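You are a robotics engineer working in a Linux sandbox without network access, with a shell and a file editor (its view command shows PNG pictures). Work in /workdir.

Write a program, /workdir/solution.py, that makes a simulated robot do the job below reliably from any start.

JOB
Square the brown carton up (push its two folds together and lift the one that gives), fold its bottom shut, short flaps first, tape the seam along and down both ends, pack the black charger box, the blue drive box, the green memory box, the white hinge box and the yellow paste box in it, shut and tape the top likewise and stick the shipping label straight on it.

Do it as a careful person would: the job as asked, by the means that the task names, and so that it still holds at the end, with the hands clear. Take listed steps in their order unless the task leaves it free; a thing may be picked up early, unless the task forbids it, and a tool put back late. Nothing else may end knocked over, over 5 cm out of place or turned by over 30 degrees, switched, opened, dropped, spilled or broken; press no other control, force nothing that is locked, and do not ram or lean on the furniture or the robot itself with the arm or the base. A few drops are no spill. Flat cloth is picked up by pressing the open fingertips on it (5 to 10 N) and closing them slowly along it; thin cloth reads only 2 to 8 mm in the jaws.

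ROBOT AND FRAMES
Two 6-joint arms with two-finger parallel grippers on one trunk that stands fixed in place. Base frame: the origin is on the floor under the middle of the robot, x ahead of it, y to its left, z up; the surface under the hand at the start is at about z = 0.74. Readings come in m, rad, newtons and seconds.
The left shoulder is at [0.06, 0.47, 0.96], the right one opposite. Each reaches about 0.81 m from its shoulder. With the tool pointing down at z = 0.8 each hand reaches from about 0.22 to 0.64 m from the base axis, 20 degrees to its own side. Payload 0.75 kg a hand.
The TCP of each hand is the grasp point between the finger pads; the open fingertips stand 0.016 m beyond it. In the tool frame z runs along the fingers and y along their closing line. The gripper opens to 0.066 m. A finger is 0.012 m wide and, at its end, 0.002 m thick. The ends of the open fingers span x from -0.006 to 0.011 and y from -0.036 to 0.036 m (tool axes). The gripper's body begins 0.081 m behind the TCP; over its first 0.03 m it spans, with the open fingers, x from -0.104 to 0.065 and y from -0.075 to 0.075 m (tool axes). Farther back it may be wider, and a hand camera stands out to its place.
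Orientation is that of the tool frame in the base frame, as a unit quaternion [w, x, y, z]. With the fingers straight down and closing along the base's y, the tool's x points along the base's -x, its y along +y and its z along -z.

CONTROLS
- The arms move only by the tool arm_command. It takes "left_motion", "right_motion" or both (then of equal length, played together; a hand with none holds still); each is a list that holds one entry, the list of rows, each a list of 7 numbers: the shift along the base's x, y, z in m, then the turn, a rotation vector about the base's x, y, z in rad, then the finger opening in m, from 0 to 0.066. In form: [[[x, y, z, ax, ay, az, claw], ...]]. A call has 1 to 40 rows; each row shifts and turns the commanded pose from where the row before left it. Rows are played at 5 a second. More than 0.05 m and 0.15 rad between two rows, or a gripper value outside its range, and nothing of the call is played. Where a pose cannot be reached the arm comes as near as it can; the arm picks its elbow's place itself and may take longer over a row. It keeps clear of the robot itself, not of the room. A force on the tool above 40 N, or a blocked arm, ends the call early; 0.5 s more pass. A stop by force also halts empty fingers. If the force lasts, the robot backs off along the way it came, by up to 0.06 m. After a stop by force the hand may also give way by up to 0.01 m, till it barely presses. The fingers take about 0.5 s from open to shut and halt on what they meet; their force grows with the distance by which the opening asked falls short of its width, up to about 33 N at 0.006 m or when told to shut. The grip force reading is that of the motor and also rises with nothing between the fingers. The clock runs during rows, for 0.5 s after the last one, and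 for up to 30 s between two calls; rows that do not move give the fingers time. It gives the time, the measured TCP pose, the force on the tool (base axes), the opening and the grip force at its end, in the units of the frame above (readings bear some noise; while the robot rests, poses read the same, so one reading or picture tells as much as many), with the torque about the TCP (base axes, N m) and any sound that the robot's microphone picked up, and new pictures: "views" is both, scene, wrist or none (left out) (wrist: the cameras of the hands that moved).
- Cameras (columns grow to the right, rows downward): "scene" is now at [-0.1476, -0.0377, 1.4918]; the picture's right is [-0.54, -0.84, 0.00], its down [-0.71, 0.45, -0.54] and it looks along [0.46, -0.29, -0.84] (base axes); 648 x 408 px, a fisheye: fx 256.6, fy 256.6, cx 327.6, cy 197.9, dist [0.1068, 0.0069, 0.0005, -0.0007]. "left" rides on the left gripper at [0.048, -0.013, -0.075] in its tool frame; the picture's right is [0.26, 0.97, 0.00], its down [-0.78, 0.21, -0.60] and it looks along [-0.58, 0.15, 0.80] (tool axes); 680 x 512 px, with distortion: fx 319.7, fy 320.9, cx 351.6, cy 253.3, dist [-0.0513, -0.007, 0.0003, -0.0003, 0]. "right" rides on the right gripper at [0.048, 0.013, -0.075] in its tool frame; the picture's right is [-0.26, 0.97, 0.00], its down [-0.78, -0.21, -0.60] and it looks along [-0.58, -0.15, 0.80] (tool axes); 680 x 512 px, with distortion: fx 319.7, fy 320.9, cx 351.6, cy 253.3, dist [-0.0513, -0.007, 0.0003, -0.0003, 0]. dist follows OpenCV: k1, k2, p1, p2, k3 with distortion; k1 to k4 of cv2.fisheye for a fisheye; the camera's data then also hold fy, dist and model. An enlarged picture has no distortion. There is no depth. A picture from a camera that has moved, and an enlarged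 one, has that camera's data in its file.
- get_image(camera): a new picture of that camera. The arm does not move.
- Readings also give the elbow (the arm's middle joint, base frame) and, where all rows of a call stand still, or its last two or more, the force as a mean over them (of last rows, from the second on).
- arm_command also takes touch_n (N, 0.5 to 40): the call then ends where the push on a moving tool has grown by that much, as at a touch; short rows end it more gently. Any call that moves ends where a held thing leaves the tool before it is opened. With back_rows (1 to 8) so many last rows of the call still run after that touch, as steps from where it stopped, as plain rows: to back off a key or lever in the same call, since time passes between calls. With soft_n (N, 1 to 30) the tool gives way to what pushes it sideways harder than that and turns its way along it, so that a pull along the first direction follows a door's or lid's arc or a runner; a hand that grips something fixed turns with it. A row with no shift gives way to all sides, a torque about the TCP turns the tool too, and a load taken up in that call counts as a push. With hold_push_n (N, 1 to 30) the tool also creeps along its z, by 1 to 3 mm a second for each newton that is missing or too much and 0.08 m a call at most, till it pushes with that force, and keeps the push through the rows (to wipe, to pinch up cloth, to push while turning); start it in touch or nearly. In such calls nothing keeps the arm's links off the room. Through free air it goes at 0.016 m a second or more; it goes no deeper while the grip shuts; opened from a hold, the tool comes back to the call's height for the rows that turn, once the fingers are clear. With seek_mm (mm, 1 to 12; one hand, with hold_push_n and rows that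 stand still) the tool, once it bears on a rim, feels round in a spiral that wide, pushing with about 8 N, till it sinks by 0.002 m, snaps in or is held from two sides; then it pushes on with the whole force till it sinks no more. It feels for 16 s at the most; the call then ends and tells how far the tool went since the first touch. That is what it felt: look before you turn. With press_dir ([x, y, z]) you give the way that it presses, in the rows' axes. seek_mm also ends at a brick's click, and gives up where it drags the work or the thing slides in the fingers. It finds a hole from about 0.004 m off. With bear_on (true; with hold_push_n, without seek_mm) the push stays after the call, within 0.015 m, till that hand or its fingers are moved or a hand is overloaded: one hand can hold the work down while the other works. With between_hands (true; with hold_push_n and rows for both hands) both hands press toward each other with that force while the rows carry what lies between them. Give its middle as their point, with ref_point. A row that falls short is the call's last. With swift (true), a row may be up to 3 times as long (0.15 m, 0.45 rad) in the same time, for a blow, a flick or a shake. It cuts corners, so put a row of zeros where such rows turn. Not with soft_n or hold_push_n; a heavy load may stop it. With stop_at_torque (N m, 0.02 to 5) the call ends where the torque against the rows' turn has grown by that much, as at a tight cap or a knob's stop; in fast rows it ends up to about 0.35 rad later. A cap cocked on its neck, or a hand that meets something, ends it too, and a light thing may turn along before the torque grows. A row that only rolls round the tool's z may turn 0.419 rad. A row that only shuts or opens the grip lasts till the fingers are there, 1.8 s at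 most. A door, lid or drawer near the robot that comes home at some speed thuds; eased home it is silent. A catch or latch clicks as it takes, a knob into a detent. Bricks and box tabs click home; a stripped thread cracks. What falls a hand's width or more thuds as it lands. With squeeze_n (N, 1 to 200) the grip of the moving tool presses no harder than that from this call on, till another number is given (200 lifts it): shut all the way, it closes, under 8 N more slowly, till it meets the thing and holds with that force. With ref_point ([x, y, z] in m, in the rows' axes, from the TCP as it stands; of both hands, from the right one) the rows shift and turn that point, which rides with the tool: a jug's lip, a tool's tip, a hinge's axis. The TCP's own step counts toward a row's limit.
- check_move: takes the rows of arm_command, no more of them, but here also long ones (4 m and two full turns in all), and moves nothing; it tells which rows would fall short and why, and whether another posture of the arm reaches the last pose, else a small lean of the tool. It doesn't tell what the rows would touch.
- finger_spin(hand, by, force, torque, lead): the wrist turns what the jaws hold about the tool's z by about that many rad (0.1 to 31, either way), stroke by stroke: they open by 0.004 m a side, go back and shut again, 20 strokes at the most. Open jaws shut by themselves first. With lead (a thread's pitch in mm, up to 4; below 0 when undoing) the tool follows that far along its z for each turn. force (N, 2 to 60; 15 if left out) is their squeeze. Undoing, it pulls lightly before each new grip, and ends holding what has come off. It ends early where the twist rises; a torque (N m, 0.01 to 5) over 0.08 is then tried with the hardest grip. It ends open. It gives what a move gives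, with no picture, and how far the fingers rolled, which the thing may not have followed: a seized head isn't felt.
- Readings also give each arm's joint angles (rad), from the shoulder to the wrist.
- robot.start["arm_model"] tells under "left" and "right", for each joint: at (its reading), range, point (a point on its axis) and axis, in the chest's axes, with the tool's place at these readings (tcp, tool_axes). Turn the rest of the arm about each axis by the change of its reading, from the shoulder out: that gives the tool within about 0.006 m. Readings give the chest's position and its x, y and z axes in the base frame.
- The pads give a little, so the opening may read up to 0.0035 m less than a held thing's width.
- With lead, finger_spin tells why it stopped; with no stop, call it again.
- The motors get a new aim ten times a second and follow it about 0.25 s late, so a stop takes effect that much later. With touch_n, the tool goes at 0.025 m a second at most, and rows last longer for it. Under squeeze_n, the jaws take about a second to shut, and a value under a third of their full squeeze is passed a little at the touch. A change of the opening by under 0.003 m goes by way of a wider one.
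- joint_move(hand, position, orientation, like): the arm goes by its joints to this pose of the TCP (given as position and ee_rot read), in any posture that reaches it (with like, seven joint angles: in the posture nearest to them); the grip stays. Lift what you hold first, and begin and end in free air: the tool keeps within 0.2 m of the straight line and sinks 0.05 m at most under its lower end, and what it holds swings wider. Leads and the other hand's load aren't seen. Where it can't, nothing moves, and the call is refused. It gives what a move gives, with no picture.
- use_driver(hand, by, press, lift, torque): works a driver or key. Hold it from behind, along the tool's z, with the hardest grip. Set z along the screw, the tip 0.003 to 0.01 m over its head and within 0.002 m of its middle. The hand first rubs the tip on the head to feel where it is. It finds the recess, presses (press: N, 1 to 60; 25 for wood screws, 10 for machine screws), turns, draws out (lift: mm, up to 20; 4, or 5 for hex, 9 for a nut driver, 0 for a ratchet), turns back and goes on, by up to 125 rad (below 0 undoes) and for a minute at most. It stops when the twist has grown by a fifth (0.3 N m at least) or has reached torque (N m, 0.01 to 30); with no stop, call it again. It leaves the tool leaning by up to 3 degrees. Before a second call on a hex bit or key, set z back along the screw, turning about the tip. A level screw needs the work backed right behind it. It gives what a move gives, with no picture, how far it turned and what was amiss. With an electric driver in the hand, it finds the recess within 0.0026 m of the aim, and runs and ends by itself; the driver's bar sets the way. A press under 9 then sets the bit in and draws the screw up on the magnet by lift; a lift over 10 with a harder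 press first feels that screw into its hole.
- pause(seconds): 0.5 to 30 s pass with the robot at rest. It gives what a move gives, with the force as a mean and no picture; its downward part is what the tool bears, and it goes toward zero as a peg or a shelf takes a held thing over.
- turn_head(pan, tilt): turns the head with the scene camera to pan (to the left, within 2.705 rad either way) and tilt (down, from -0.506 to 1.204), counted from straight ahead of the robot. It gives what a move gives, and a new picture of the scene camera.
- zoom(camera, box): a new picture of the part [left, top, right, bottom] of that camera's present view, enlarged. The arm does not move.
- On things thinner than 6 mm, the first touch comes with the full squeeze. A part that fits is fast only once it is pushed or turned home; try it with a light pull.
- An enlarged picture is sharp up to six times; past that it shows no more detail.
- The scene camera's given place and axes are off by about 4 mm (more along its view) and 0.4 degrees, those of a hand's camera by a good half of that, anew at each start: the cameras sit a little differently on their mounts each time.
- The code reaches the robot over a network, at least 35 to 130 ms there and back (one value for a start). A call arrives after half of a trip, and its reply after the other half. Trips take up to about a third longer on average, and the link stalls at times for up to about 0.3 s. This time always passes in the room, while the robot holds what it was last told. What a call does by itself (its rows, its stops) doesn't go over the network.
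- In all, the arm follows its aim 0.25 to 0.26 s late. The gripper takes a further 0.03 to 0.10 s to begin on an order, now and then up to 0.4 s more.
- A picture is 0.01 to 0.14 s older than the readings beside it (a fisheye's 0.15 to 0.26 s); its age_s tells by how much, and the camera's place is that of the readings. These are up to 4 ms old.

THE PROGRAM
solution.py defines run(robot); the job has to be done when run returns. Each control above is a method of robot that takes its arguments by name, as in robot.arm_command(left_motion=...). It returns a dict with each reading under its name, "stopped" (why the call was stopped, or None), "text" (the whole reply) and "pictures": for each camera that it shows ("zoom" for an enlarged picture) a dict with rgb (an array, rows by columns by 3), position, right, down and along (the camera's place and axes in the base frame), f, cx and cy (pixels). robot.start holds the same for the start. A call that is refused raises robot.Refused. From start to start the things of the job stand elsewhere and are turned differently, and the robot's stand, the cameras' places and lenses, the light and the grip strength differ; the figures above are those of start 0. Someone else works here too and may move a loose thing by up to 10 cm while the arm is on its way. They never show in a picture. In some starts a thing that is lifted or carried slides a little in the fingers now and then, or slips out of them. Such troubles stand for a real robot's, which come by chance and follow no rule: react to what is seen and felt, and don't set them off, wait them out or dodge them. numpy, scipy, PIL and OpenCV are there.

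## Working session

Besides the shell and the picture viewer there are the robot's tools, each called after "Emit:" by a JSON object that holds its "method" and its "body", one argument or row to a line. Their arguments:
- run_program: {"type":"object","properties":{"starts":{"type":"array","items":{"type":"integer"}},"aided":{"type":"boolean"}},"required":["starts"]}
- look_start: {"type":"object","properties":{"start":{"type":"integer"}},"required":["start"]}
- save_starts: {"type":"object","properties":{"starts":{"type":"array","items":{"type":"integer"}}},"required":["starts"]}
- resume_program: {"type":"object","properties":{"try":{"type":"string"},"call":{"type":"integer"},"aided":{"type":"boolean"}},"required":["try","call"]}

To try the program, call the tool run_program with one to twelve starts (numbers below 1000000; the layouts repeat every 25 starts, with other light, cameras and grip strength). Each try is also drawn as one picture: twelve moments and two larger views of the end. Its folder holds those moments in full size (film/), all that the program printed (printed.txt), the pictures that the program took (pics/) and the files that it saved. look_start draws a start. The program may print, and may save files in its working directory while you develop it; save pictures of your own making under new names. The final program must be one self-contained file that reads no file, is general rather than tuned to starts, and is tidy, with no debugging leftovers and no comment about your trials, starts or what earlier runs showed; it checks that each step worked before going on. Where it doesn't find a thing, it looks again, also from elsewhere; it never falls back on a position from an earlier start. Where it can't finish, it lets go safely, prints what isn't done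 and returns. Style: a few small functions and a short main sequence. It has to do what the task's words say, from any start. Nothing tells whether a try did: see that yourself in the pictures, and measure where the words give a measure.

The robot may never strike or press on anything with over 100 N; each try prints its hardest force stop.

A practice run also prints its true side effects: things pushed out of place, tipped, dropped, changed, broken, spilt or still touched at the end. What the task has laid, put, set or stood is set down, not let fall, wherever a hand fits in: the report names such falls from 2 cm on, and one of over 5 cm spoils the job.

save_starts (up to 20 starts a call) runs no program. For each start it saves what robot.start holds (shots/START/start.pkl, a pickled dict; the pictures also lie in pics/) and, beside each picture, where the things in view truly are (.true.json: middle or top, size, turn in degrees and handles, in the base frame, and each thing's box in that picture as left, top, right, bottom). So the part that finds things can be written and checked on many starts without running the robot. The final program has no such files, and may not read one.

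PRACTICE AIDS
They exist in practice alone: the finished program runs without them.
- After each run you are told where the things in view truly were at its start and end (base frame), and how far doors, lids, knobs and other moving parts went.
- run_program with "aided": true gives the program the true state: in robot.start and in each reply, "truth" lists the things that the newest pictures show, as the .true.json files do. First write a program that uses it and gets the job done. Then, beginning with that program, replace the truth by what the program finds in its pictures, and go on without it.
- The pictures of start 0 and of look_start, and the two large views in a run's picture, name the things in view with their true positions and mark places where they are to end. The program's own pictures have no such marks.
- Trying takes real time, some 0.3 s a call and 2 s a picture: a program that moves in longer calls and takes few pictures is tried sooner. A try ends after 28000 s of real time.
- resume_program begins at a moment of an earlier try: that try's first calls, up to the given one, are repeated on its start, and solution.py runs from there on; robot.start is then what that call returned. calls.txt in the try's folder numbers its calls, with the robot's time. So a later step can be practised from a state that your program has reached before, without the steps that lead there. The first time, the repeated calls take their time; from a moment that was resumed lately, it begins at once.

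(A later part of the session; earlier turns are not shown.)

```bash
cd /workdir; cat src/70_tape.py src/75_label.py
```

```text
# ---------------------------------------------------------------- taping

# The tool's pose on the lying gun's handle, and how far the gun then droops till its handle rests on the gripper.
GUN_GRASP = fingertips([-0.062, -0.015, 0.002], aim(-Z, -Y))
DROOP = 42 * DEG
GUN_HOLD = pose([-0.064, -0.014, 0.008], turn([5 * DEG, -DROOP, -1.3 * DEG]) @ GUN_GRASP[:3, :3])
WALL, TOP = BODY[1] + ROLLER_RADIUS, CARD + ROLLER_RADIUS
# The roller's way in the lid's frame: y, z, the gun's lean in degrees, and its push along y and z in newtons.
# Each stroke has the way to where the roller lands, and the way that it rolls from there.
UP_THE_END = ([(-0.19, -0.02, 30, 0, 0), (-0.155, -0.036, 38, 0, 0), (-WALL, -0.036, 38, 1, 0)],
              [(-WALL, -0.036, 38, 6, 0), (-WALL, 0.002, 38, 6, 2), (-WALL, 0.018, 36, 3, 2)])
ONTO_THE_TOP = ([(-0.133, 0.028, 32, 1, 1), (-0.104, 0.026, 18, 1, 0)],
                [(-0.104, TOP, 13, 1, -7), (-0.055, TOP, 10, 1, -7), (-0.055, TOP + 0.004, 10, 0, 0)])
ALONG = ([(-0.04, TOP + 0.004, 8, 0, 0)],
         [(-0.04, TOP, 8, 1, -7), (0.0, TOP, 0, 1, -7), (0.06, TOP, -22, 1, -7), (0.116, TOP, -45, 1, -7),
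          (0.124, TOP + 0.003, -50, 1, 0), (0.143, 0.012, -56, 1, 0), (0.145, -0.012, -60, 0, 0)])
DOWN_THE_END = ([(WALL, -0.014, -60, -1, 0)],
                [(WALL, -0.014, -60, -6.5, 0), (WALL, -0.046, -60, -6.5, -1), (0.143, -0.044, -57, 0, 0)])
CUT = [(0.147, -0.056, -46, 0, -1), (0.17, -0.052, -28, 1, 0), (0.185, 0.06, -28, 0, 0)]
STROKES = [stop for stroke in (UP_THE_END, ONTO_THE_TOP, ALONG, DOWN_THE_END) for part in stroke for stop in part] + CUT
# How far the gun turns between the pads per N m that pries them.
PRYING = 3 * DEG


def gun_pose(lid, y, z, lean):
    """The gun's frame with its roller over the seam, a little beyond its line as the gun slips only toward the robot."""
    return lid @ pose([0.003, y, z], turn(lean * DEG * X) @ np.c_[-Z, -Y, -X]) @ pose(-ROLLER)


def take_hold(arm, hold):
    """Note that the hand has the gun, with the tool at this pose in the gun's frame."""
    arm.hold = hold
    arm.carry(place(inverse(hold), GUN_OUTLINE), hold[2, :3], GUN_WEIGHT, place(inverse(hold), ROLL), place(inverse(hold), ROLLER))


def plan_gun_grasp(rig):
    grasp = rig.world["tape gun"].frame @ GUN_GRASP
    run = lambda twist: [shifted(grasp, up * Z) @ level(0, 0, 0, twist * DEG) for up in (0.1, 0, 0.22)]
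    return rig.plan(rig.right, run, 0.045, touch=("tape gun", "table"), twist=(0, 4, -4, 8, -8))


def take_gun(rig):
    """The gun belongs where it is taken from, unless it came to lie there by slipping out."""
    locate(rig, "tape gun")
    arm, gun, plans = rig.right, rig.world["tape gun"], approach(rig, "tape gun", [plan_gun_grasp(rig)])
    rig.play(plans, np.s_[1:2], speed=0.1, rest=2, gently=True)
    rig.grip(arm, 0)
    if abs(arm.width - 0.02) > 0.006:
        raise Failed("the tape gun's handle is not between the fingers")
    take_hold(arm, GUN_HOLD)
    if gun.returned and not gun.at_home:
        gun.home = gun.frame
    rig.gun, gun.returned = rig.world.pop("tape gun"), False
    rig.play(plans, np.s_[2:], speed=0.1, rest=3)


def plan_gun_return(rig, home):
    """The gun's head is set on the table, which turns it level between the fingers."""
    arm, foot = rig.right, ROLLER * [1, 0, 0] + 0.01 * X
    grips = np.linspace(GUN_HOLD[:3, 3], GUN_GRASP[:3, 3] + 0.002 * Z, 7) + (arm.hold - GUN_HOLD)[:3, 3] * [1, 1, 0]

    def run(twist, aside):
        lowered = [home @ level(0, aside, 0, twist * DEG) @ pose(foot + turn(droop * Y) @ (grip - foot), GUN_GRASP[:3, :3])
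                   for droop, grip in zip(np.linspace(DROOP, 0, 7), grips)]
        return [shifted(lowered[0], 0.06 * Z)] + lowered

    arm.carried, outline = arm.carried[:0], arm.carried
    with rig.supposing({"tape gun": None}):
        plan = rig.plan(arm, run, 0.022, touch=("table",), twist=(0, 5, -5, 10, -10, 15, -15), aside=(0, -0.012))
    arm.carried = outline
    return plan


def put_gun_back(rig):
    """Lay the gun where it belongs, and see that it lies there."""
    arm, gun = rig.right, rig.gun
    if not len(arm.carried):
        take_gun(rig)
    if arm.holds:
        plan = plan_gun_return(rig, gun.home)
        rig.enter(plan)
        with contextlib.suppress(Failed):
            rig.play([plan], np.s_[1:], speed=0.06, rest=2)
    lose(rig, arm, "tape gun", gun, arm.hold if arm.pose[2, 3] > TABLE + 0.05 else GUN_GRASP)
    rig.grip(arm, 0.045)
    rig.move({arm: [shifted(arm.goal, 0.12 * Z)]})
    park(rig, *rig.arms)
    locate(rig, "tape gun")
    gun.returned = gun.at_home
    if not gun.returned:
        raise Failed("the tape gun does not lie where it belongs")


def plan_over(rig, arm, carton, run, opening, **options):
    """A plan for work on the shut carton with the gun off the table."""
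    with rig.supposing({"carton": carton.but(flaps=CARD), "tape gun": None}):
        return rig.plan(arm, run, opening, touch=("carton",), **options)


def plan_roller(rig, carton, way, **options):
    def aim_for(y, z, lean, *push):
        gun, push = gun_pose(carton.lid, y, z, lean), carton.lid[:3, :3] @ [0, *push]
        tool = gun @ rig.right.hold
        roller, roll = place(gun, [ROLLER, ROLL]) - tool[:3, 3]
        prying = (np.cross(roller, push) + np.cross(roll, GUN_WEIGHT * Z)) @ gun[:3, 2]
        return Aim(turned(tool, PRYING * prying * gun[:3, 2], tool[:3, 3]), None, push)

    return plan_over(rig, rig.right, carton, lambda: [aim_for(*stop) for stop in way], 0.022, beside=parked(rig.left), **options)


def plan_hold_shut(rig, carton, beside):
    """The left hand's open fingers come down on both long flaps."""
    lid = carton.lid

    def run(tilt, along):
        at = lambda up, force: Aim(lid @ fingertips([0, along, up], slanted(tilt, -Y, X)), None, -force * Z)
        return [at(0.085, 0), at(0.05, 0), at(0.03, 6), at(0.005, 20), at(0.005, 0), at(0.06, 0)]

    return plan_over(rig, rig.left, carton, run, OPEN, beside=beside, tilt=(45, 38, 52), along=(0.06, 0.08))


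def plan_hold_down(rig, carton, beside):
    """The left hand's shut fingers bear on the far flap, beside the gun's way."""
    lid = carton.lid

    def run(tilt, swing, across, along, roll):
        toward = heading((swing - 90) * DEG)
        axes = slanted(tilt, toward, np.cross(Z, toward)) @ turn(roll * DEG * Z)
        at = lambda up, force: Aim(lid @ fingertips([across, along, up], axes), None, -force * Z)
        return [at(0.05, 0), at(0.006, 0), at(0.005, 24), at(0.005, 0), at(0.05, 0)]

    return plan_over(rig, rig.left, carton, run, 0.0, beside=beside, tilt=(45, 35, 55), swing=(-30, -15, -45, -60, 0),
                     across=(0.055, 0.065, 0.075), along=(0.06, 0.08, 0.1), roll=(0, 90, -90))


def plan_taping(rig, carton):
    roller = plan_roller(rig, carton, STROKES)
    yield roller
    yield plan_hold_shut(rig, carton, roller._replace(postures=roller.postures[:15]))
    yield plan_hold_down(rig, carton, roller._replace(postures=roller.postures[14:]))


def plan_closing(rig, carton):
    """All that the arms do to shut and tape the upper flaps."""
    with rig.supposing({"carton": carton}):
        grasp = plan_gun_grasp(rig)
    yield grasp
    yield from plan_long_flaps(rig, carton)
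    yield from plan_short_flaps(rig, carton)
    take_hold(rig.right, GUN_HOLD)
    plans = list(plan_taping(rig, carton))
    with rig.supposing({"carton": carton.but(flaps=CARD)}):
        plans.append(plan_gun_return(rig, rig.world["tape gun"].frame))
    rig.right.carry()
    yield from plans


def roll(rig, carton, way, speed):
    """Take the roller along a way, and tell what was heard."""
    rig.heard = ""
    rig.play([plan_roller(rig, carton, way, onward=True)], np.s_[:], speed=speed, spin=0.4)
    probe(rig, carton)
    return rig.heard


def lay_tape(rig, carton, stroke):
    """Press till the tape is heard to take, and roll on; tell whether it ran off the roll unbroken."""
    approach, way = stroke
    find_hold(rig)
    heard = roll(rig, carton, approach, 0.06)
    harder = lambda share: [(y, z, lean, share * along, share * up) for y, z, lean, along, up in way]
    for share in (0.9, 1.15, 1.4, 1.7, 2):
        heard += roll(rig, carton, harder(share)[:1], 0.03)
        if "rip" in heard:
            break
    rolled = roll(rig, carton, harder(share + 0.15), 0.04)
    return "rip" in heard and "rip" in rolled and "snap" not in heard + rolled


def tape_shows(rig, carton):
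    views = [rig.survey(carton.corners)]
    for arm in rig.arms:
        wall = place(carton.lid, [0, arm.side * BODY[1], -0.01])
        square = wrap(bearing(-arm.side * carton.lid[:3, 1]) - bearing(wall - arm.shoulder)) / DEG
        plan = plan_lookout(rig, arm, wall, square + np.array([0, -20, 20, -40, 40]))
        if sound([plan]):
            views.append(glance(rig, plan))
    keep("tape", dict(carton=carton, views=[pack_view(v) for v in views]))


def brace(rig, carton, sideways):
    """Let the left hand, as it bears on the carton, push along it against the roller."""
    rig.move({rig.left: [Aim(push=rig.left.push * Z + sideways * carton.lid[:3, 1])]})


def lay_strip(rig, carton):
    """Roll one strip up the right end wall, along the seam and down the left end wall, and cut it."""
    first, shut, _ = plan_taping(rig, carton)
    rig.enter(first, shut)
    rig.play([shut], np.s_[1:4], speed=0.05, rest=2)
    carton.flaps = CARD
    locate(rig, "carton")
    brace(rig, carton, -3)
    laid = [lay_tape(rig, carton, stroke) for stroke in (UP_THE_END, ONTO_THE_TOP)]
    rig.play([shut], np.s_[4:], speed=0.1)
    down = plan_hold_down(rig, carton, plan_roller(rig, carton, STROKES[11:], onward=True))
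    rig.enter(down)
    rig.play([down], np.s_[1:3], speed=0.05)
    locate(rig, "carton")
    laid.append(lay_tape(rig, carton, ALONG))
    brace(rig, carton, 4)
    laid.append(lay_tape(rig, carton, DOWN_THE_END))
    brace(rig, carton, 0)
    roll(rig, carton, CUT, 0.07)
    note("laid", laid)
    rig.play([down], np.s_[3:], speed=0.1)


def tape_seam(rig, carton):
    try:
        take_gun(rig)
        locate(rig, "carton")
        lay_strip(rig, carton)
    except Failed:
        back_off(rig)
        raise
    finally:
        if "tape gun" not in rig.world:
            persist(rig, put_gun_back)
    locate(rig, "carton")
    tape_shows(rig, carton)


# ---------------------------------------------------------------- the label

PINCH = 0.014


def label_grasp(tilt, roll):
    """The tool's pose in the label's frame, whose x runs from the free end."""
    return fingertips([PINCH - LABEL[0], 0, 0], slanted(90 - tilt, X, roll * Z))


def plan_peel(rig, label):
    def run(tilt, roll):
        grasp = label_grasp(tilt, roll)
        return [label @ shifted(grasp, shift) for shift in ([-0.04, 0, 0.035], [-0.022, 0, 0.002], 0 * Z, [-0.01, 0, 0.02], [0, 0, 0.06], [-0.01, 0, 0.14])]

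    return rig.plan(rig.left, run, 0.022, touch=("label feeder",), tilt=(25, 32), roll=(1, -1))


def label_place(carton):
    """The label's frame on the near half of the top, as the board shows it."""
    return carton.lid @ level(-0.032, 0, CARD, -np.pi / 2)


def plan_lay(rig, carton, grasp):
    """The label's far end touches first; the hand then sinks on an arc about it, and at last slips out from under it."""
    free = 2 * LABEL[0] - PINCH

    def run():
        arc = [[free - np.sqrt(free ** 2 - min(up, 0.05) ** 2), 0, up] for up in (0.09, 0.05, 0.035, 0.02, 0.01, 0.0035)]
        away = [[0, 0, 0.008], [-0.03, 0, 0.008], [-0.06, 0, 0.07]]
        return [label_place(carton) @ shifted(grasp, shift) for shift in arc + away]

    return plan_over(rig, rig.left, carton, run, 0.01)


def plan_rub(rig, carton, opening, stops, **options):
    """The right hand's two fingertips go along the label: stops of (along, up, push)."""
    def run(tilt, end):
        axes = level(0, 0, 0, end)[:3, :3] @ slanted(tilt, X, Y)
        return [Aim(label_place(carton) @ fingertips([along, 0, up], axes), None, -push * Z) for along, up, push in stops]

    return plan_over(rig, rig.right, carton, run, opening, tilt=(0, -15, 15, -30, 30), end=(0, np.pi), **options)


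def peel_label(rig):
    """Pinch the label's free end and draw it up off the feeder; give the tool's pose in the label's frame."""
    locate(rig, "label feeder")
    (plan,) = approach(rig, "label feeder", [plan_peel(rig, rig.world["label feeder"].frame @ pose(LABEL_SEAT))], close=False)
    rig.play([plan], np.s_[1:3], speed=0.04, rest=2)
    rig.grip(rig.left, 0)
    rig.play([plan], np.s_[3:], speed=0.04)
    grasp = label_grasp(**plan.choice)
    rig.left.carry(place(inverse(grasp) @ turned(np.eye(4), 28 * DEG * Y, place(grasp, TIP * Z)), block(0, LABEL)))
    return grasp


def stick_label(rig, carton):
    grasp = persist(rig, peel_label)
    locate(rig, "carton")
    outline, rig.left.carried = rig.left.carried, rig.left.carried[:0]
    lay = plan_lay(rig, carton, grasp)
    rig.left.carried = outline
    rig.enter(lay)
    rig.left.carry()
    snap(rig, "label", block(carton.lid[:3, 3], [0.1, 0.12, 0.04]))
    rig.play([lay], np.s_[1:6], speed=0.03)
    press = plan_rub(rig, carton, 0.04, [(0.035, 0.06, 0), (0.035, 0.002, 0), (0.035, 0, 5), (0.035, 0, 0), (0.035, 0.05, 0)])
    rig.enter(press)
    rig.play([press], np.s_[1:3], speed=0.05)
    rig.move({rig.left: [lay.run[6]._replace(opening=0.009)]}, speed=0.01, rest=3)
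    rig.play([lay], np.s_[7:8], speed=0.02)
    rig.play([lay], np.s_[8:], speed=0.08)
    rig.play([press], np.s_[3:], speed=0.08)
    park(rig, rig.left)
    snap(rig, "label", block(carton.lid[:3, 3], [0.1, 0.12, 0.04]))


def rub_label(rig, carton):
    """Press the label on all over."""
    stops = [stop for along in (0.045, 0.015, -0.015, -0.045) for stop in ((along, 0.012, 0), (along, 0, 6), (along, 0.012, 0))]
    for opening in (0.062, 0.02):
        plan = plan_rub(rig, carton, opening, [(0.045, 0.04, 0)] + stops + [(-0.045, 0.04, 0)])
        rig.enter(plan)
        rig.play([plan], np.s_[1:], speed=0.05)
    park(rig, rig.right)
```

```bash
cd /workdir; cat src/60_carton.py; cat dev/truthsense.py dev/harness.py dev/build.py dev/e.py
```

```text
# ---------------------------------------------------------------- squaring, tumbling and folding the carton

def slanted(tilt, toward, closing):
    """Tool axes that point down, and by so many degrees toward a level direction."""
    return aim(np.sin(tilt * DEG) * toward - np.cos(tilt * DEG) * Z, closing)


def at_left_fold(flat, tilt, swing, roll, along, out=0.0, up=0.0012):
    axes = turn(swing * DEG * Z) @ slanted(tilt, -Y, roll * Y)
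    return flat @ fingertips([along, LENGTH / 2 + out, up], axes, roll * 0.002)


def at_right_fold(flat, tilt, swing, roll, along, angle=2, out=0.0, up=0.0):
    """The pose with one finger on the right fold, the wall under it raised to an angle."""
    wall, normal = turn(-angle * DEG * X) @ -Y, turn(-angle * DEG * X) @ Z
    inset = np.interp(angle, [30, 90], [0, 1]) * (CARD * normal + np.interp(angle, [90, 135], [0.004, 0.009]) * wall)
    point = [along, -LENGTH / 2, 0.0027 + up] + (BREADTH + out) * wall - inset
    return flat @ fingertips(point, turn(swing * DEG * Z) @ slanted(tilt, Y, roll * Y), -roll * 0.015)


def spots_near(frame, spread, counts):
    """Level frames within a spread of shifts along x and y and of turns, the nearest first."""
    steps = lattice(np.negative(spread), spread, counts)
    return [shifted(frame, [x, y, 0]) @ level(0, 0, 0, angle) for x, y, angle in
            steps[np.argsort(np.linalg.norm(steps * [1, 1, 0.2], axis=1), kind="stable")]]


def reach(arm, points):
    return np.linalg.norm((points - arm.shoulder)[..., :2], axis=-1)


def plan_drag(rig, arm, frames, points, opening):
    """Two fingertips bear on one of some points of a thing and take it through frames; the hand leans as far as its reach needs."""
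    def run(extra, swing, point):
        way, turns = place(frames, point), bearing(frames[:, :3, 0])
        towards = [heading(bearing(way.mean(0) - arm.shoulder) + swing * DEG + angle - turns.mean()) for angle in turns]
        poses = [fingertips(at, slanted(np.interp(reach(arm, at), [0.55, 0.66, 0.77], [0, 28, 58]) + extra, toward, np.cross(Z, toward)))
                 for at, toward in zip(way, towards)]
        push = 2.2 * unit(way[-1] - way[0]) - 5 * Z
        return ([shifted(poses[0], 0.05 * Z), poses[0]] + [Aim(target, None, push) for target in poses]
                + [Aim(poses[-1], None, 0 * Z), shifted(poses[-1], 0.05 * Z)])

    search = functools.partial(rig.plan, arm, run, opening, touch=("table", "carton") * (rig.world["carton"].lean == FLAT), point=points)
    plan = search(extra=(5, -2, 15, 28), swing=(0, 18, -18, 36, -36, 60, -60, 90, -90))
    if -0.3 < plan.score < 0.12:
        return search(extra=plan.choice["extra"] + np.array([0, -3, 3, -6]), swing=plan.choice["swing"] + np.array([0, 6, -6, 12, -12]))
    return plan


def between(begin, end, count):
    return nudged(begin, np.linspace(np.zeros(6), gap(begin, end), count))


def plan_flat_slide(rig, flat):
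    """Both hands bear on the flat carton and take it along to a new frame."""
    carton = rig.world["carton"]
    frames = between(carton.frame, flat, 5)
    yield rig.sweep(place(frames[3:] @ inverse(carton.frame) @ carton.body, carton.skin))
    for arm, across in zip(rig.arms, (0.06, -0.23)):
        yield plan_drag(rig, arm, frames, [[along, across, 0.011] for along in (0, -0.02)], 0.03)


def plan_squaring(rig, flat, slide, alongs):
    """Both hands bear on the folds, so far along each; the standing tube is slid to the right to have room to lean."""
    slid = flat @ pose(-slide * Y)

    def left_run(**grasp):
        return [at_left_fold(flat, **grasp, out=out, up=up) for out, up in ((0.02, 0.09), (0.01, 0.012), (0, 0.002), (-slide, 0.002))]

    def right_run(**grasp):
        return ([at_right_fold(flat, **grasp, out=0.007, up=up) for up in (0.09, 0)]
                + [at_right_fold(frame, **grasp, angle=angle) for frame, angle in ((flat, 2), (flat, 45), (flat, 80), (slid, 80), (slid, 135))])

    yield rig.sweep([place(tube.body, tube.skin) for tube in (Carton(slid), Carton(slid, lean=-47))])
    common = dict(touch=("table", "carton"), roll=(1, -1), swing=(0, 12, -12, 24, -24))
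    yield rig.plan(rig.left, left_run, 0.004, tilt=(36, 42, 30), along=alongs[:1], **common)
    yield rig.plan(rig.right, right_run, 0.03, tilt=(22, 17), along=alongs[1:], **common)


def choose_squaring(rig, dragging):
    """Where the flat carton is to lie, how far the tube slides, and where along the folds the hands bear."""
    flat, slides = rig.world["carton"].frame, (0, 0.04, 0.08)
    alongs = [(0, 0), (0, -0.018), (-0.018, 0), (0, 0.018), (-0.018, -0.035), (-0.035, -0.018), (-0.035, 0), (0, 0.035), (0, -0.035)]
    hands = [[0, 0.18, 0.08], [0, 0.23, 0.04], [0, -0.31, 0.03], [0, -0.39, 0.08]]
    roomier = [spot for spot in spots_near(flat, (0.06, 0.08, 48 * DEG), (5, 7, 9))[1:] * dragging
               if abs(bearing(spot[:3, 0])) < 25 * DEG and rig.room(place(spot, hands), ("table", "carton", *BOXES)).min() > 0.02]
    options = itertools.chain(itertools.product([flat], slides, alongs), itertools.product(roomier, slides, alongs[:2]))

    def plans_for(option):
        yield from plan_squaring(rig, *option)
        yield from plan_tumble(rig, Carton(option[0] @ pose(-option[1] * Y)))
        if option[0] is not flat:
            yield from plan_flat_slide(rig, option[0])

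    return make_room(rig, list(options), plans_for)


def feel_surface(rig, poses):
    """Touch what lies under each hand at these poses; tell how much higher than reckoned it is."""
    rig.move({arm: [shifted(low, 0.009 * Z)] for arm, low in poses.items()}, speed=0.12, rest=0, gently=True)
    free = poses
    for depth in (0.001, 0.004, 0.007):
        if free:
            rig.move({arm: [shifted(low, -depth * Z)] for arm, low in free.items()}, speed=0.011, rest=2)
        free = {arm: low for arm, low in free.items() if arm.pose[2, 3] < arm.goal[2, 3] + 0.0025}
    return [arm.pose[2, 3] - low[2, 3] for arm, low in poses.items()]


def drag(rig, plans):
    """Play runs in which the fingertips come down on a thing and take it along."""
    lifts = feel_surface(rig, {plan.arm: plan.run[1].pose for plan in plans})
    rig.play([displaced(plan, pose(lift * Z)) for plan, lift in zip(plans, lifts)], np.s_[2:], speed=0.07, spin=0.3)


def raise_fold(rig, flat, slide, left, right):
    """Push the two folds together, lift the right one till the walls stand, and slide the tube to the right."""
    lifts = feel_surface(rig, {rig.left: at_left_fold(flat, **left, out=0.01, up=0),
                               rig.right: at_right_fold(flat, **right, out=0.007, up=-0.009)})

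    def stage(angle, slid=0.0, bearing_down=12, shove=0):
        frame, wall = flat @ pose(-slid * Y), turn(-angle * DEG * X) @ -Y
        push = -np.interp(angle, [15, 40], [16, bearing_down]) * wall + 4 * min(angle / 52, 1) * np.cross(wall, X)
        push[0] = push[1] * (left["along"] - right["along"]) / (LENGTH - BREADTH * wall[1])
        counter = -push * [1, 1, 0] * np.interp(angle, [50, 80], [1, 0.3]) - shove * Y
        return (Aim(at_left_fold(shifted(frame, lifts[0] * Z), **left), None, flat[:3, :3] @ counter),
                Aim(at_right_fold(shifted(frame, lifts[1] * Z), **right, angle=angle), None, flat[:3, :3] @ push))

    rig.move({arm: [shifted(arm.goal, (aim.pose - arm.goal)[2, 3] * Z), aim.pose, aim] for arm, aim in zip(rig.arms, stage(2))},
             speed=0.03, rest=2)
    sliding = [stage(80, 0, 3, 3), stage(80, 0.005, 3, 6), stage(80, slide, 3, 6), stage(80, slide, 3, 4), stage(80, slide)]
    rig.move(dict(zip(rig.arms, zip(*[stage(angle) for angle in range(5, 81, 5)], *sliding * (slide > 0)))), speed=0.06, rest=2)
    rig.move({rig.left: [Aim(at_left_fold(flat, **left, out=out - slide, up=up), None, 0 * Z)
                         for out, up in ((0.005, 0.004), (0.03, 0.12), (0.16, 0.22))]})


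def set_creases(rig, flat, grasp, seconds):
    """Fold the tube well past square and hold it there, so that it springs back to square."""
    def stage(angle, force, out=0.0):
        push = force * (np.interp(angle, [90, 125], [0.35, 0]) * Y - Z)
        return Aim(at_right_fold(flat, **grasp, angle=angle, out=out), None, flat[:3, :3] @ push)

    rig.move({rig.right: [stage(angle, 11) for angle in range(85, 136, 5)]}, speed=0.1)
    rig.call("pause", seconds=seconds)
    rig.move({rig.right: [stage(angle, 4) for angle in range(130, 89, -5)] + [stage(84, 0), stage(78, 0, 0.035)]}, speed=0.12)


def square_up(rig, carton):
    locate(rig, "carton")
    flat, slide, alongs = choose_squaring(rig, True)
    if flat is not carton.frame:
        drag(rig, approach(rig, "carton", list(plan_flat_slide(rig, flat))[1:], close=False))
        carton.frame = flat
        locate(rig, "carton")
        flat, slide, alongs = choose_squaring(rig, False)
    plans = approach(rig, "carton", list(plan_squaring(rig, flat, slide, alongs))[1:], close=False)
    try:
        raise_fold(rig, carton.frame, slide, *(plan.choice for plan in plans))
        carton.frame, carton.lean = carton.frame @ pose(-slide * Y), 0
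        set_creases(rig, carton.frame, plans[1].choice, 16)
    except Failed:
        back_off(rig)
    park(rig, *rig.arms)
    find_lean(rig, carton)
    if carton.lean:
        raise Failed("the carton does not stand square")


def plan_clasp(rig, carton, spot, quarters):
    """Both hands' runs that clasp the carton by its end walls and bring it to a spot, with a quarter turn or none.

    The left hand's open fingers turn it; the right hand's shut fingers are its pivot."""
    begin, end = carton.middle, Carton(spot, carton.tumbles + quarters).middle
    above = [shifted(frame, quarters * (TABLE + 0.215 - frame[2, 3]) * Z) for frame in (begin, end)]
    # On the table it goes sideways first, away from the tape gun.
    ease = 1 if quarters else np.array([2, 0.6, 1, 1, 1, 2])
    # Each stage: where the carton's middle is, how far it has turned, the squeeze, and how far off the fingers are.
    stages = ([(shifted(begin, 0.04 * Z), 0, 0, 0.045), (begin, 0, 0, 0.02), (begin, 0, 1, 0), (begin, 0, 7, 0)]
              + [(nudged(above[0], gap(*above) * share ** ease), share, 7, 0) for share in np.linspace(0, 1, 7)]
              + [(shifted(end, quarters * 0.02 * Z), 1, 7, 0), (end, 1, 7, 0), (end, 1, 0, 0), (end, 1, 0, 0.025),
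                 (shifted(end, 0.04 * Z), 1, 0, 0.04)])
    grasp = (0.02 * Z, 0 * Z, 0.02 * Z, -0.015 * X)[carton.tumbles]
    spins = [turn((share if quarters else 1) * np.pi / 2 * Y) for _, share, _, _ in stages]

    def clasp(side, axes):
        return [Aim(frame @ fingertips(spin @ grasp + side * (BODY[1] + off) * Y, axes(spin, share)), None, -side * force * frame[:3, 1])
                for (frame, share, force, off), spin in zip(stages, spins)]

    def pivot(lean, round_):
        return clasp(-1, lambda spin, share: turn(round_ * DEG * Y) @ slanted(90 - lean, Y, -X))

    def turner(first, last):
        return clasp(1, lambda spin, share: spin @ aim(heading((first + (last - first) * share - 90) * DEG), Z))

    skin = place(inverse(carton.middle) @ carton.body, carton.skin)
    yield rig.sweep([place(frame @ pose(0 * Z, spin if quarters else np.eye(3)), skin) for (frame, *_), spin in zip(stages[5:-3], spins[5:])])
    plan = None
    for arm, run, opening, choices in ((rig.right, pivot, 0.0, dict(lean=(35, 43, 25), round_=(-45, -20, -70, 0))),
                                       (rig.left, turner, 0.06, dict(first=(25, 12, 38, 0, -15), last=(30, 42, 18, 5)))):
        with rig.supposing({"carton": None}):
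            plan = rig.plan(arm, run, opening, beside=plan, **choices)
        yield plan


def plan_tumble(rig, carton):
    return itertools.islice(plan_clasp(rig, carton, carton.frame, 1), 1, None)


def move_carton(rig, carton, tumbles, spots, plans_there):
    """Take the carton, with a quarter turn if it lacks one, to the first of some spots at which the next work can be done."""
    quarters = tumbles - carton.tumbles
    park(rig, *rig.arms)
    locate(rig, "carton")

    def plans_for(spot):
        yield from plan_clasp(rig, carton, spot, quarters)
        yield from plans_there(rig, Carton(spot, tumbles))

    spot = make_room(rig, [spot for spot in spots if inside_zone(rig, place(spot, block(0, BODY))).min() > -0.02], plans_for)
    plans = approach(rig, "carton", list(plan_clasp(rig, carton, spot, quarters))[1:], close=False)
    try:
        for part, speed in ((np.s_[1:2], 0.15), (np.s_[2:4], 0.04), (np.s_[4:-4], 0.06 + 0.08 * quarters),
                            (np.s_[-4:-2], 0.04), (np.s_[-2:], 0.1)):
            rig.play(plans, part, speed=speed)
    except Failed:
        back_off(rig)
    park(rig, *rig.arms)
    if not find_carton(rig, Carton(spot, tumbles), carton):
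        raise Failed("the carton did not come along")


def on_flap(hinge, outward, angle, reach, off=0.0):
    """A point on the outer face of a flap that is folded by an angle, and that face's normal."""
    along = Z * np.cos(angle * DEG) - outward * np.sin(angle * DEG)
    normal = outward * np.cos(angle * DEG) + Z * np.sin(angle * DEG)
    return hinge + reach * along + (CARD + off) * normal, normal


def plan_pair(rig, carton, run, opening, **choices):
    """Plans for both hands on the carton's flaps, the right one first."""
    plan = parked(rig.left)
    for arm in rig.arms[::-1]:
        with rig.supposing({"carton": carton}):
            plan = rig.plan(arm, lambda **choice: run(arm, **choice), opening, touch=("carton",), beside=plan, **choices)
        yield plan


def plan_short_flaps(rig, carton):
    """The open jaws straddle the end walls, and fold the short flaps so far in that they spring back to level."""
    lid = carton.lid

    def run(arm, tilt, lean, roll):
        outward = arm.side * Y
        axes = slanted(tilt, -outward, roll * outward) @ turn(lean * DEG * Y)

        def at(fold, force, off=0.0):
            point, normal = on_flap(outward * LENGTH / 2 - CARD * Z, outward, fold, 0.05, off + 0.002 * (fold < 60))
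            return Aim(lid @ fingertips(point, axes, -roll * OPEN / 2), None, -force * lid[:3, :3] @ normal)

        return ([shifted(at(0, 0, 0.04).pose, 0.03 * Z), at(0, 0, 0.012)]
                + [at(fold, np.interp(fold, [0, 30, 150], [0, 2, 6.5])) for fold in np.linspace(0, 149, 11)]
                + [at(fold, force) for fold, force in ((125, 3), (105, 1), (85, 0))] + [at(85, 0).pose @ pose(-0.15 * Z)])

    return plan_pair(rig, carton.but(flaps=-0.09), run, OPEN, tilt=(24, 28), lean=(0, 12, -12), roll=(1, -1))


def fold_short_flaps(rig, carton):
    locate(rig, "carton")
    plans = approach(rig, "carton", list(plan_short_flaps(rig, carton)), close=False)
    rig.play(plans, np.s_[1:2])
    rig.play(plans, np.s_[2:-4], speed=0.05)
    rig.call("pause", seconds=20)
    snap(rig, "short", block(carton.lid[:3, 3], [0.14, 0.16, 0.1]))
    rig.play(plans, np.s_[-4:], speed=0.08)
    park(rig, *rig.arms)
    carton.short_flaps_in = True
    locate(rig, "carton")
    if min(find_folds(rig, carton, (1, 3))) < 60:
        raise Failed("a short flap still stands")


def plan_long_flaps(rig, carton):
    """Both long flaps are folded down at once, the left hand on the far one."""
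    lid = carton.lid

    def run(arm, tilt, swing):
        outward = arm.side * X
        toward = heading(swing * DEG - (np.pi / 2 + 0.35 if arm is rig.left else 0))
        axes = slanted(tilt, toward, np.cross(Z, toward))

        def at(fold, force, off=0.0):
            point, normal = on_flap(outward * BREADTH / 2 + 0.075 * Y, outward, fold, 0.068, off + 0.003)
            return Aim(lid @ fingertips(point, axes), None, -force * lid[:3, :3] @ normal)

        return ([shifted(at(0, 0, 0.025).pose, 0.04 * Z), at(0, 0, 0.012)]
                + [at(fold, fold / 13) for fold in range(0, 91, 15)] + [at(70, 2), at(50, 0), at(45, 0, 0.01).pose @ pose(-0.07 * Z)])

    return plan_pair(rig, carton.but(flaps=0.0), run, 0.0, tilt=(42, 35, 52, 62), swing=(0, 20, 40))


def fold_long_flaps(rig, carton):
    """They spring back half way."""
    plans = approach(rig, "carton", list(plan_long_flaps(rig, carton)), close=False)
    rig.play(plans, np.s_[1:2])
    rig.play(plans, np.s_[2:-3], speed=0.05)
    rig.call("pause", seconds=8)
    snap(rig, "long", block(carton.lid[:3, 3], [0.14, 0.16, 0.1]))
    rig.play(plans, np.s_[-3:], speed=0.08)
    carton.flaps = AJAR
    park(rig, *rig.arms)
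    locate(rig, "carton")
    if min(find_folds(rig, carton, (0, 2))) < 35:
        carton.flaps = FLAP
        raise Failed("a long flap still stands")
def layout_truth(i):
    import json; d={}
    for c in ['scene','left','right']:
        for t in json.load(open(f'/workdir/shots/{i%25}/pics/000_{c}.true.json'))['things']: d[t['name']]=t
    return {**json.load(open('/workdir/dev/extra_truth.json'))[str(i%25)],**d}
def pack_view(v):
    d={k:x for k,x in v.__dict__.items() if k not in('rgb','tones','arm')}; d['arm']=v.arm and v.arm.name
    d['jpg']=cv2.imencode('.jpg',v.rgb,[1,97])[1]; d['mask']=cv2.imencode('.png',np.isnan(v.tones[...,0]).astype(np.uint8))[1]; return d
def unpack_view(d,mask=True):
    v=View.__new__(View); v.__dict__.update(d); v.rgb=cv2.imdecode(d['jpg'],1)
    if mask: v.tones[cv2.imdecode(d['mask'],0)>0]=np.nan
    return v
def true_frame(rig,name,guess):
    f=getattr(rig,'fresh',{})
    if name in BOXES and name in f:
        t=f[name]; a=bearing(guess[:3,0]); return level(*t['centre'],a+wrap(t['yaw']*DEG-a,np.pi))
    if name=='tape gun' and 'red tape gun' in f: t=f['red tape gun']; return level(*t['centre'][:2],TABLE,t['yaw']*DEG)
    if name=='label feeder' and 'shipping label' in f: t=f['shipping label']; return level(*t['centre'],(t['yaw']+90)*DEG)@pose(-LABEL_SEAT)
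    if name=='held gun' and 'red tape gun' in f: return truegun(rig,guess@pose(ROLLER))@pose(-ROLLER)
    if name=='carton' and 'brown carton' in f:
        c=rig.world['carton']; B,a=truebox(rig); y=unit(B[:3,0]*[1,1,0]); y*=np.sign(y@guess[:3,1]); F=level(B[0,3],B[1,3],TABLE,bearing(y)-np.pi/2)
        if c.tumbles==0: F=level(*f['brown carton']['centre'][:2],TABLE,bearing(y)-np.pi/2)
        return F
@contextlib.contextmanager
def hush():
    global note; n=note; note=lambda *a:0
    try: yield
    finally: note=n
def witness(rig,name,s,views):
    with hush():
        try: F=true_frame(rig,name,s.frame)
        except Exception: F=None
    P=pose(ROLLER) if name=='held gun' else np.eye(4); old=rig.right.pose@inverse(rig.right.hold) if name=='held gun' else rig.world[name].frame
    fmt=lambda g:'%.0f %.0f %.0f %.1f'%(*g[:3]*1000,np.linalg.norm(g[3:])/DEG)
    note('SEE',name.split()[0],''.join(v.arm.name[0] if v.arm else 'h' for v in views),'%.2f %.2f'%s[:2],'moved',fmt(gap(old@P,s.frame@P)),'err',fmt(gap(F@P,s.frame@P)) if F is not None else '?',
         *(['lean',rig.world['carton'].lean,angles(rig)] if name=='carton' else []))
    rig.seen=getattr(rig,'seen',0)+1
    keep('see%d_%s'%(rig.seen,name.split()[0]),dict(name=name,s=s,views=[pack_view(v) for v in views],true=F,old=old,thing=rig.world.get(name) if name=='carton' else None,hold=getattr(rig.right,'hold',None)))
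def probe(rig,c):
    R=rig.right; want=inverse(c.lid)@R.goal@inverse(R.hold)@pose(ROLLER); got=inverse(c.lid)@R.pose@inverse(R.hold)@pose(ROLLER)
    note('ROLL want',np.round(want[:3,3]*1000),'got',np.round(got[:3,3]*1000),'w%.1f'%(R.width*1000),'T%.2f'%(getattr(rig,'torque',Z)@c.lid[:3,0]),rig.heard.replace('heard: ',' ')[-40:])
def job(rig,first=0,last=99):
    for k,(what,step) in list(enumerate(steps()))[first:last]:
        note('STEP',k,what); rig.step=k
        persist(rig,lambda rig:step(rig,rig.world['carton']))
        c=rig.world['carton']; snap(rig,'step%02d'%k,c.corners); rig.step=k+1; checkpoint(rig)
def run(robot):
    try: main(robot); print('END')
    except Exception as e:
        note(traceback.format_exc()); print('ERR step',getattr(_RIG,'step',-1),'call',getattr(_RIG,'calls',0),str(e)[:100],[f.name for f in traceback.extract_tb(e.__traceback__)][-4:])
# ======== development harness ========
import re, pickle, os, sys, time, traceback
np.set_printoptions(precision=3, suppress=True, linewidth=200)
_LOG = None
_RIG = None
def note(*a):
    global _LOG
    if _LOG is None: _LOG = open('log.txt', 'a')
    print('[%s]' % (getattr(_RIG, 'calls', '-')), *[round(x, 4) if isinstance(x, float) else x for x in a], file=_LOG, flush=True)
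def keep(name, what):
    pickle.dump(freeze(what), open('%03d_%s.pkl' % (getattr(_RIG, 'calls', 0), name), 'wb'))
def freeze(o):
    import io
    class P(pickle.Pickler):
        def reducer_override(self, x):
            if isinstance(x, type) and x.__module__ == Rig.__module__: return (eval, ('__import__("builtins")._CLS[%r]' % x.__name__,))
            return NotImplemented
    b = io.BytesIO(); P(b).dump(o); return b.getvalue()
def thaw(path):
    import builtins
    builtins._CLS = globals()
    return pickle.loads(pickle.load(open(path, 'rb')))
_call = Rig.call
def _traced(self, control, **k):
    global _RIG
    _RIG = self
    r = _call(self, control, **k)
    self.calls = getattr(self, 'calls', 0) + 1
    if control in ('arm_command', 'pause', 'joint_move'):
        s = ''
        with open('raw.pkl','ab') as f: pickle.dump([(self.calls,a.name,a.command,a.reading,a.joints,a.force,r[a.name+'_wrist_torque'],r['stopped'],list(k)) for a in self.arms],f)
        for a in self.arms:
            if control != 'arm_command' or a.name + '_motion' in k:
                g = gap(a.goal, a.pose)
                s += ' %s p%s e%s r%.1f F%s w%.1f %s' % (a.name[0].upper(), np.round(a.pose[:3, 3], 3), np.round(g[:3] * 1000).astype(int), np.linalg.norm(g[3:]) / DEG, np.round(a.force).astype(int), a.width * 1000, np.round(a.joints, 1) if control!='arm_command' or len(k[a.name+'_motion'][0])>14 else '')
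        note('t%.0f' % r['t'], s, {x: y for x, y in k.items() if 'motion' not in x and control!='joint_move'} or '', *[l.replace('the force on the tool changed by as much as was asked','touch').replace('; the commanded pose now lies on the row\'s line, as far along as the tool got','')[:200] for l in r['text'].split('\n') if not re.match(r'(t:|left_|right_|chest|head|left joints|right joints|stops so far)',l)])
    if 'right_wrist_torque' in r: self.torque=np.array(r['right_wrist_torque'])
    if r.get('truth'): self.truth = {**getattr(self, 'truth', {}), **{t['name']: t for t in r['truth']}}; self.fresh = {t['name']: t for t in r['truth']}
    return r
Rig.call = _traced
def checkpoint(rig, name=''):
    robot = rig.robot
    rig.robot = None
    pickle.dump(freeze(rig), open('ck_%d.pkl' % rig.calls, 'wb'))
    rig.robot = robot
    note('CHECKPOINT', name, rig.calls)
    if name: print('ck', name, rig.calls)
def restore(robot, run=None, call=None):
    """state of the earlier try whose readings match the resumed start"""
    global _RIG
    import glob
    rig = thaw('/workdir/runs/%s/ck_%d.pkl' % (run, call))
    rig.robot = robot
    _RIG = rig
    return rig
def angles(rig):
    return {''.join(w[0] for w in k[13:].split()): t['now'] for k, t in getattr(rig, 'fresh', {}).items() if 'now' in t}
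def snap(rig, name, points=None, arm=None):
    v = rig.look(arm) if arm else rig.survey(points)
    cv2.imwrite('s%03d_%s.png' % (rig.calls, name), v.rgb[:, :, ::-1])
    c = getattr(rig, 'fresh', {}).get('brown carton')
    note('snap', name, c and (c['centre'], c['yaw'], c['tilt'], c['size']), angles(rig))
    keep(name, pack_view(v))
    return v

def seat(arm):
    s=-arm.side
    return pose([0.048,0.013*s,-0.075],Rotation.from_matrix(np.c_[[-0.26*s,0.97,0],[-0.78,-0.21*s,-0.6],[-0.58,-0.15*s,0.8]]).as_matrix())
def viewpose(arm,target,dist,axes):
    """TCP pose with these axes whose camera has the target in the picture's middle-top"""
    c=seat(arm); d=unit(c[:3,2]-0.15*c[:3,1])
    return pose(np.array(target)-axes@(c[:3,3]+dist*d),axes)
def wz(rig,arm,name,pts,v=None):
    v=v or rig.look(arm); u=v.pixels(np.array(pts)).reshape(-1,2); m=(u.max(0)+u.min(0))/2; h=np.ptp(u,axis=0).max()/2
    z=View(rig.call('zoom',camera=arm.name,box=[int(max(0,m[0]-h)),int(max(0,m[1]-h)),int(min(680,m[0]+h)),int(min(512,m[1]+h))])['pictures']['zoom'])
    z.pose=v.pose@inverse(v.told)@z.told
    cv2.imwrite('s%03d_%s.png'%(rig.calls,name),z.rgb[:,:,::-1]); keep(name,z); return z

HALF=np.array([0.1235,0.0935,0.05])
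def truebox(rig):
    """carton frame from truth: x to the left wall, z to the top, y to the back wall"""
    t=rig.truth; c=np.array(t['brown carton']['centre']); f=rig.fresh
    for k in ('left wall','right wall','back wall'):
        if 'brown carton '+k in f: z=-unit(f['brown carton '+k]['axis']); break
    else: z=None
    for k,s in (('front bottom flap',1),('back bottom flap',-1),('front top flap',-1),('back top flap',1)):
        if 'brown carton '+k in f: x=s*unit(f['brown carton '+k]['axis']); break
    else: x=None
    y=unit(np.cross(z,x)); x=np.cross(y,z)
    w=[f['brown carton '+k]['now'] for k in ('left wall','right wall') if 'brown carton '+k in f]+[180-f['brown carton back wall']['now'] for k in [0] if 'brown carton back wall' in f]
    a=np.mean(w)*DEG
    B=pose(c+0.00175*y+0.09*(y*np.sin(a)-x*np.cos(a)),np.c_[x,y,z]); note('box',B[:3,3],x,z,a/DEG)
    return B,a
def trueflat(rig):
    t=rig.truth['brown carton']; return pose(np.r_[t['centre'][:2],TABLE],turn(Z*(t['yaw']+90)*DEG))
def truegun(rig,guess):
    """frame at the roller's middle from truth; guess = its rough pose"""
    g=getattr(rig,'fresh',{}).get('red tape gun')
    if not g: note('no gun truth'); return guess
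    c=np.array(g['centre']); h=np.array(g['handles'][0])-c
    def res(v):
        M=turn(v)@guess[:3,:3]; w=np.hypot(*M[:2,0])
        return np.r_[(M@[-0.093,-0.017,0]-h)/0.001,(np.arccos(M[2,2])/DEG-g['tilt'])/0.5,w*wrap(bearing(M[:,0])-g['yaw']*DEG)/DEG/0.5,v/0.2]
    s=optimize.least_squares(res,np.zeros(3)); M=turn(s.x)@guess[:3,:3]
    out=pose(c+M@[0.139,-0.052,0],M); note('truegun',gap(guess,out)[:3]*1000,gap(guess,out)[3:]/DEG,s.fun[:5]); return out
#!/usr/bin/env python3
"""build.py [exp.py] : concatenates src (+ harness + experiment) into solution.py"""
import sys,glob
s=''.join(open(f).read() for f in sorted(glob.glob('/workdir/src/*.py')))
open('/workdir/dev/core.py','w').write(s)
if len(sys.argv)>1:
    s+='\n\n'+open('/workdir/dev/harness.py').read()+'\n'+open('/workdir/dev/truthsense.py').read()+'\n\n'+open(sys.argv[1]).read()
compile(s,'solution.py','exec')
open('/workdir/solution.py','w').write(s)
def main(robot):
    rig=Rig(robot); rig.calls=0
    calibrate(rig); scan(rig); rig.step=0; checkpoint(rig)
    job(rig)
```

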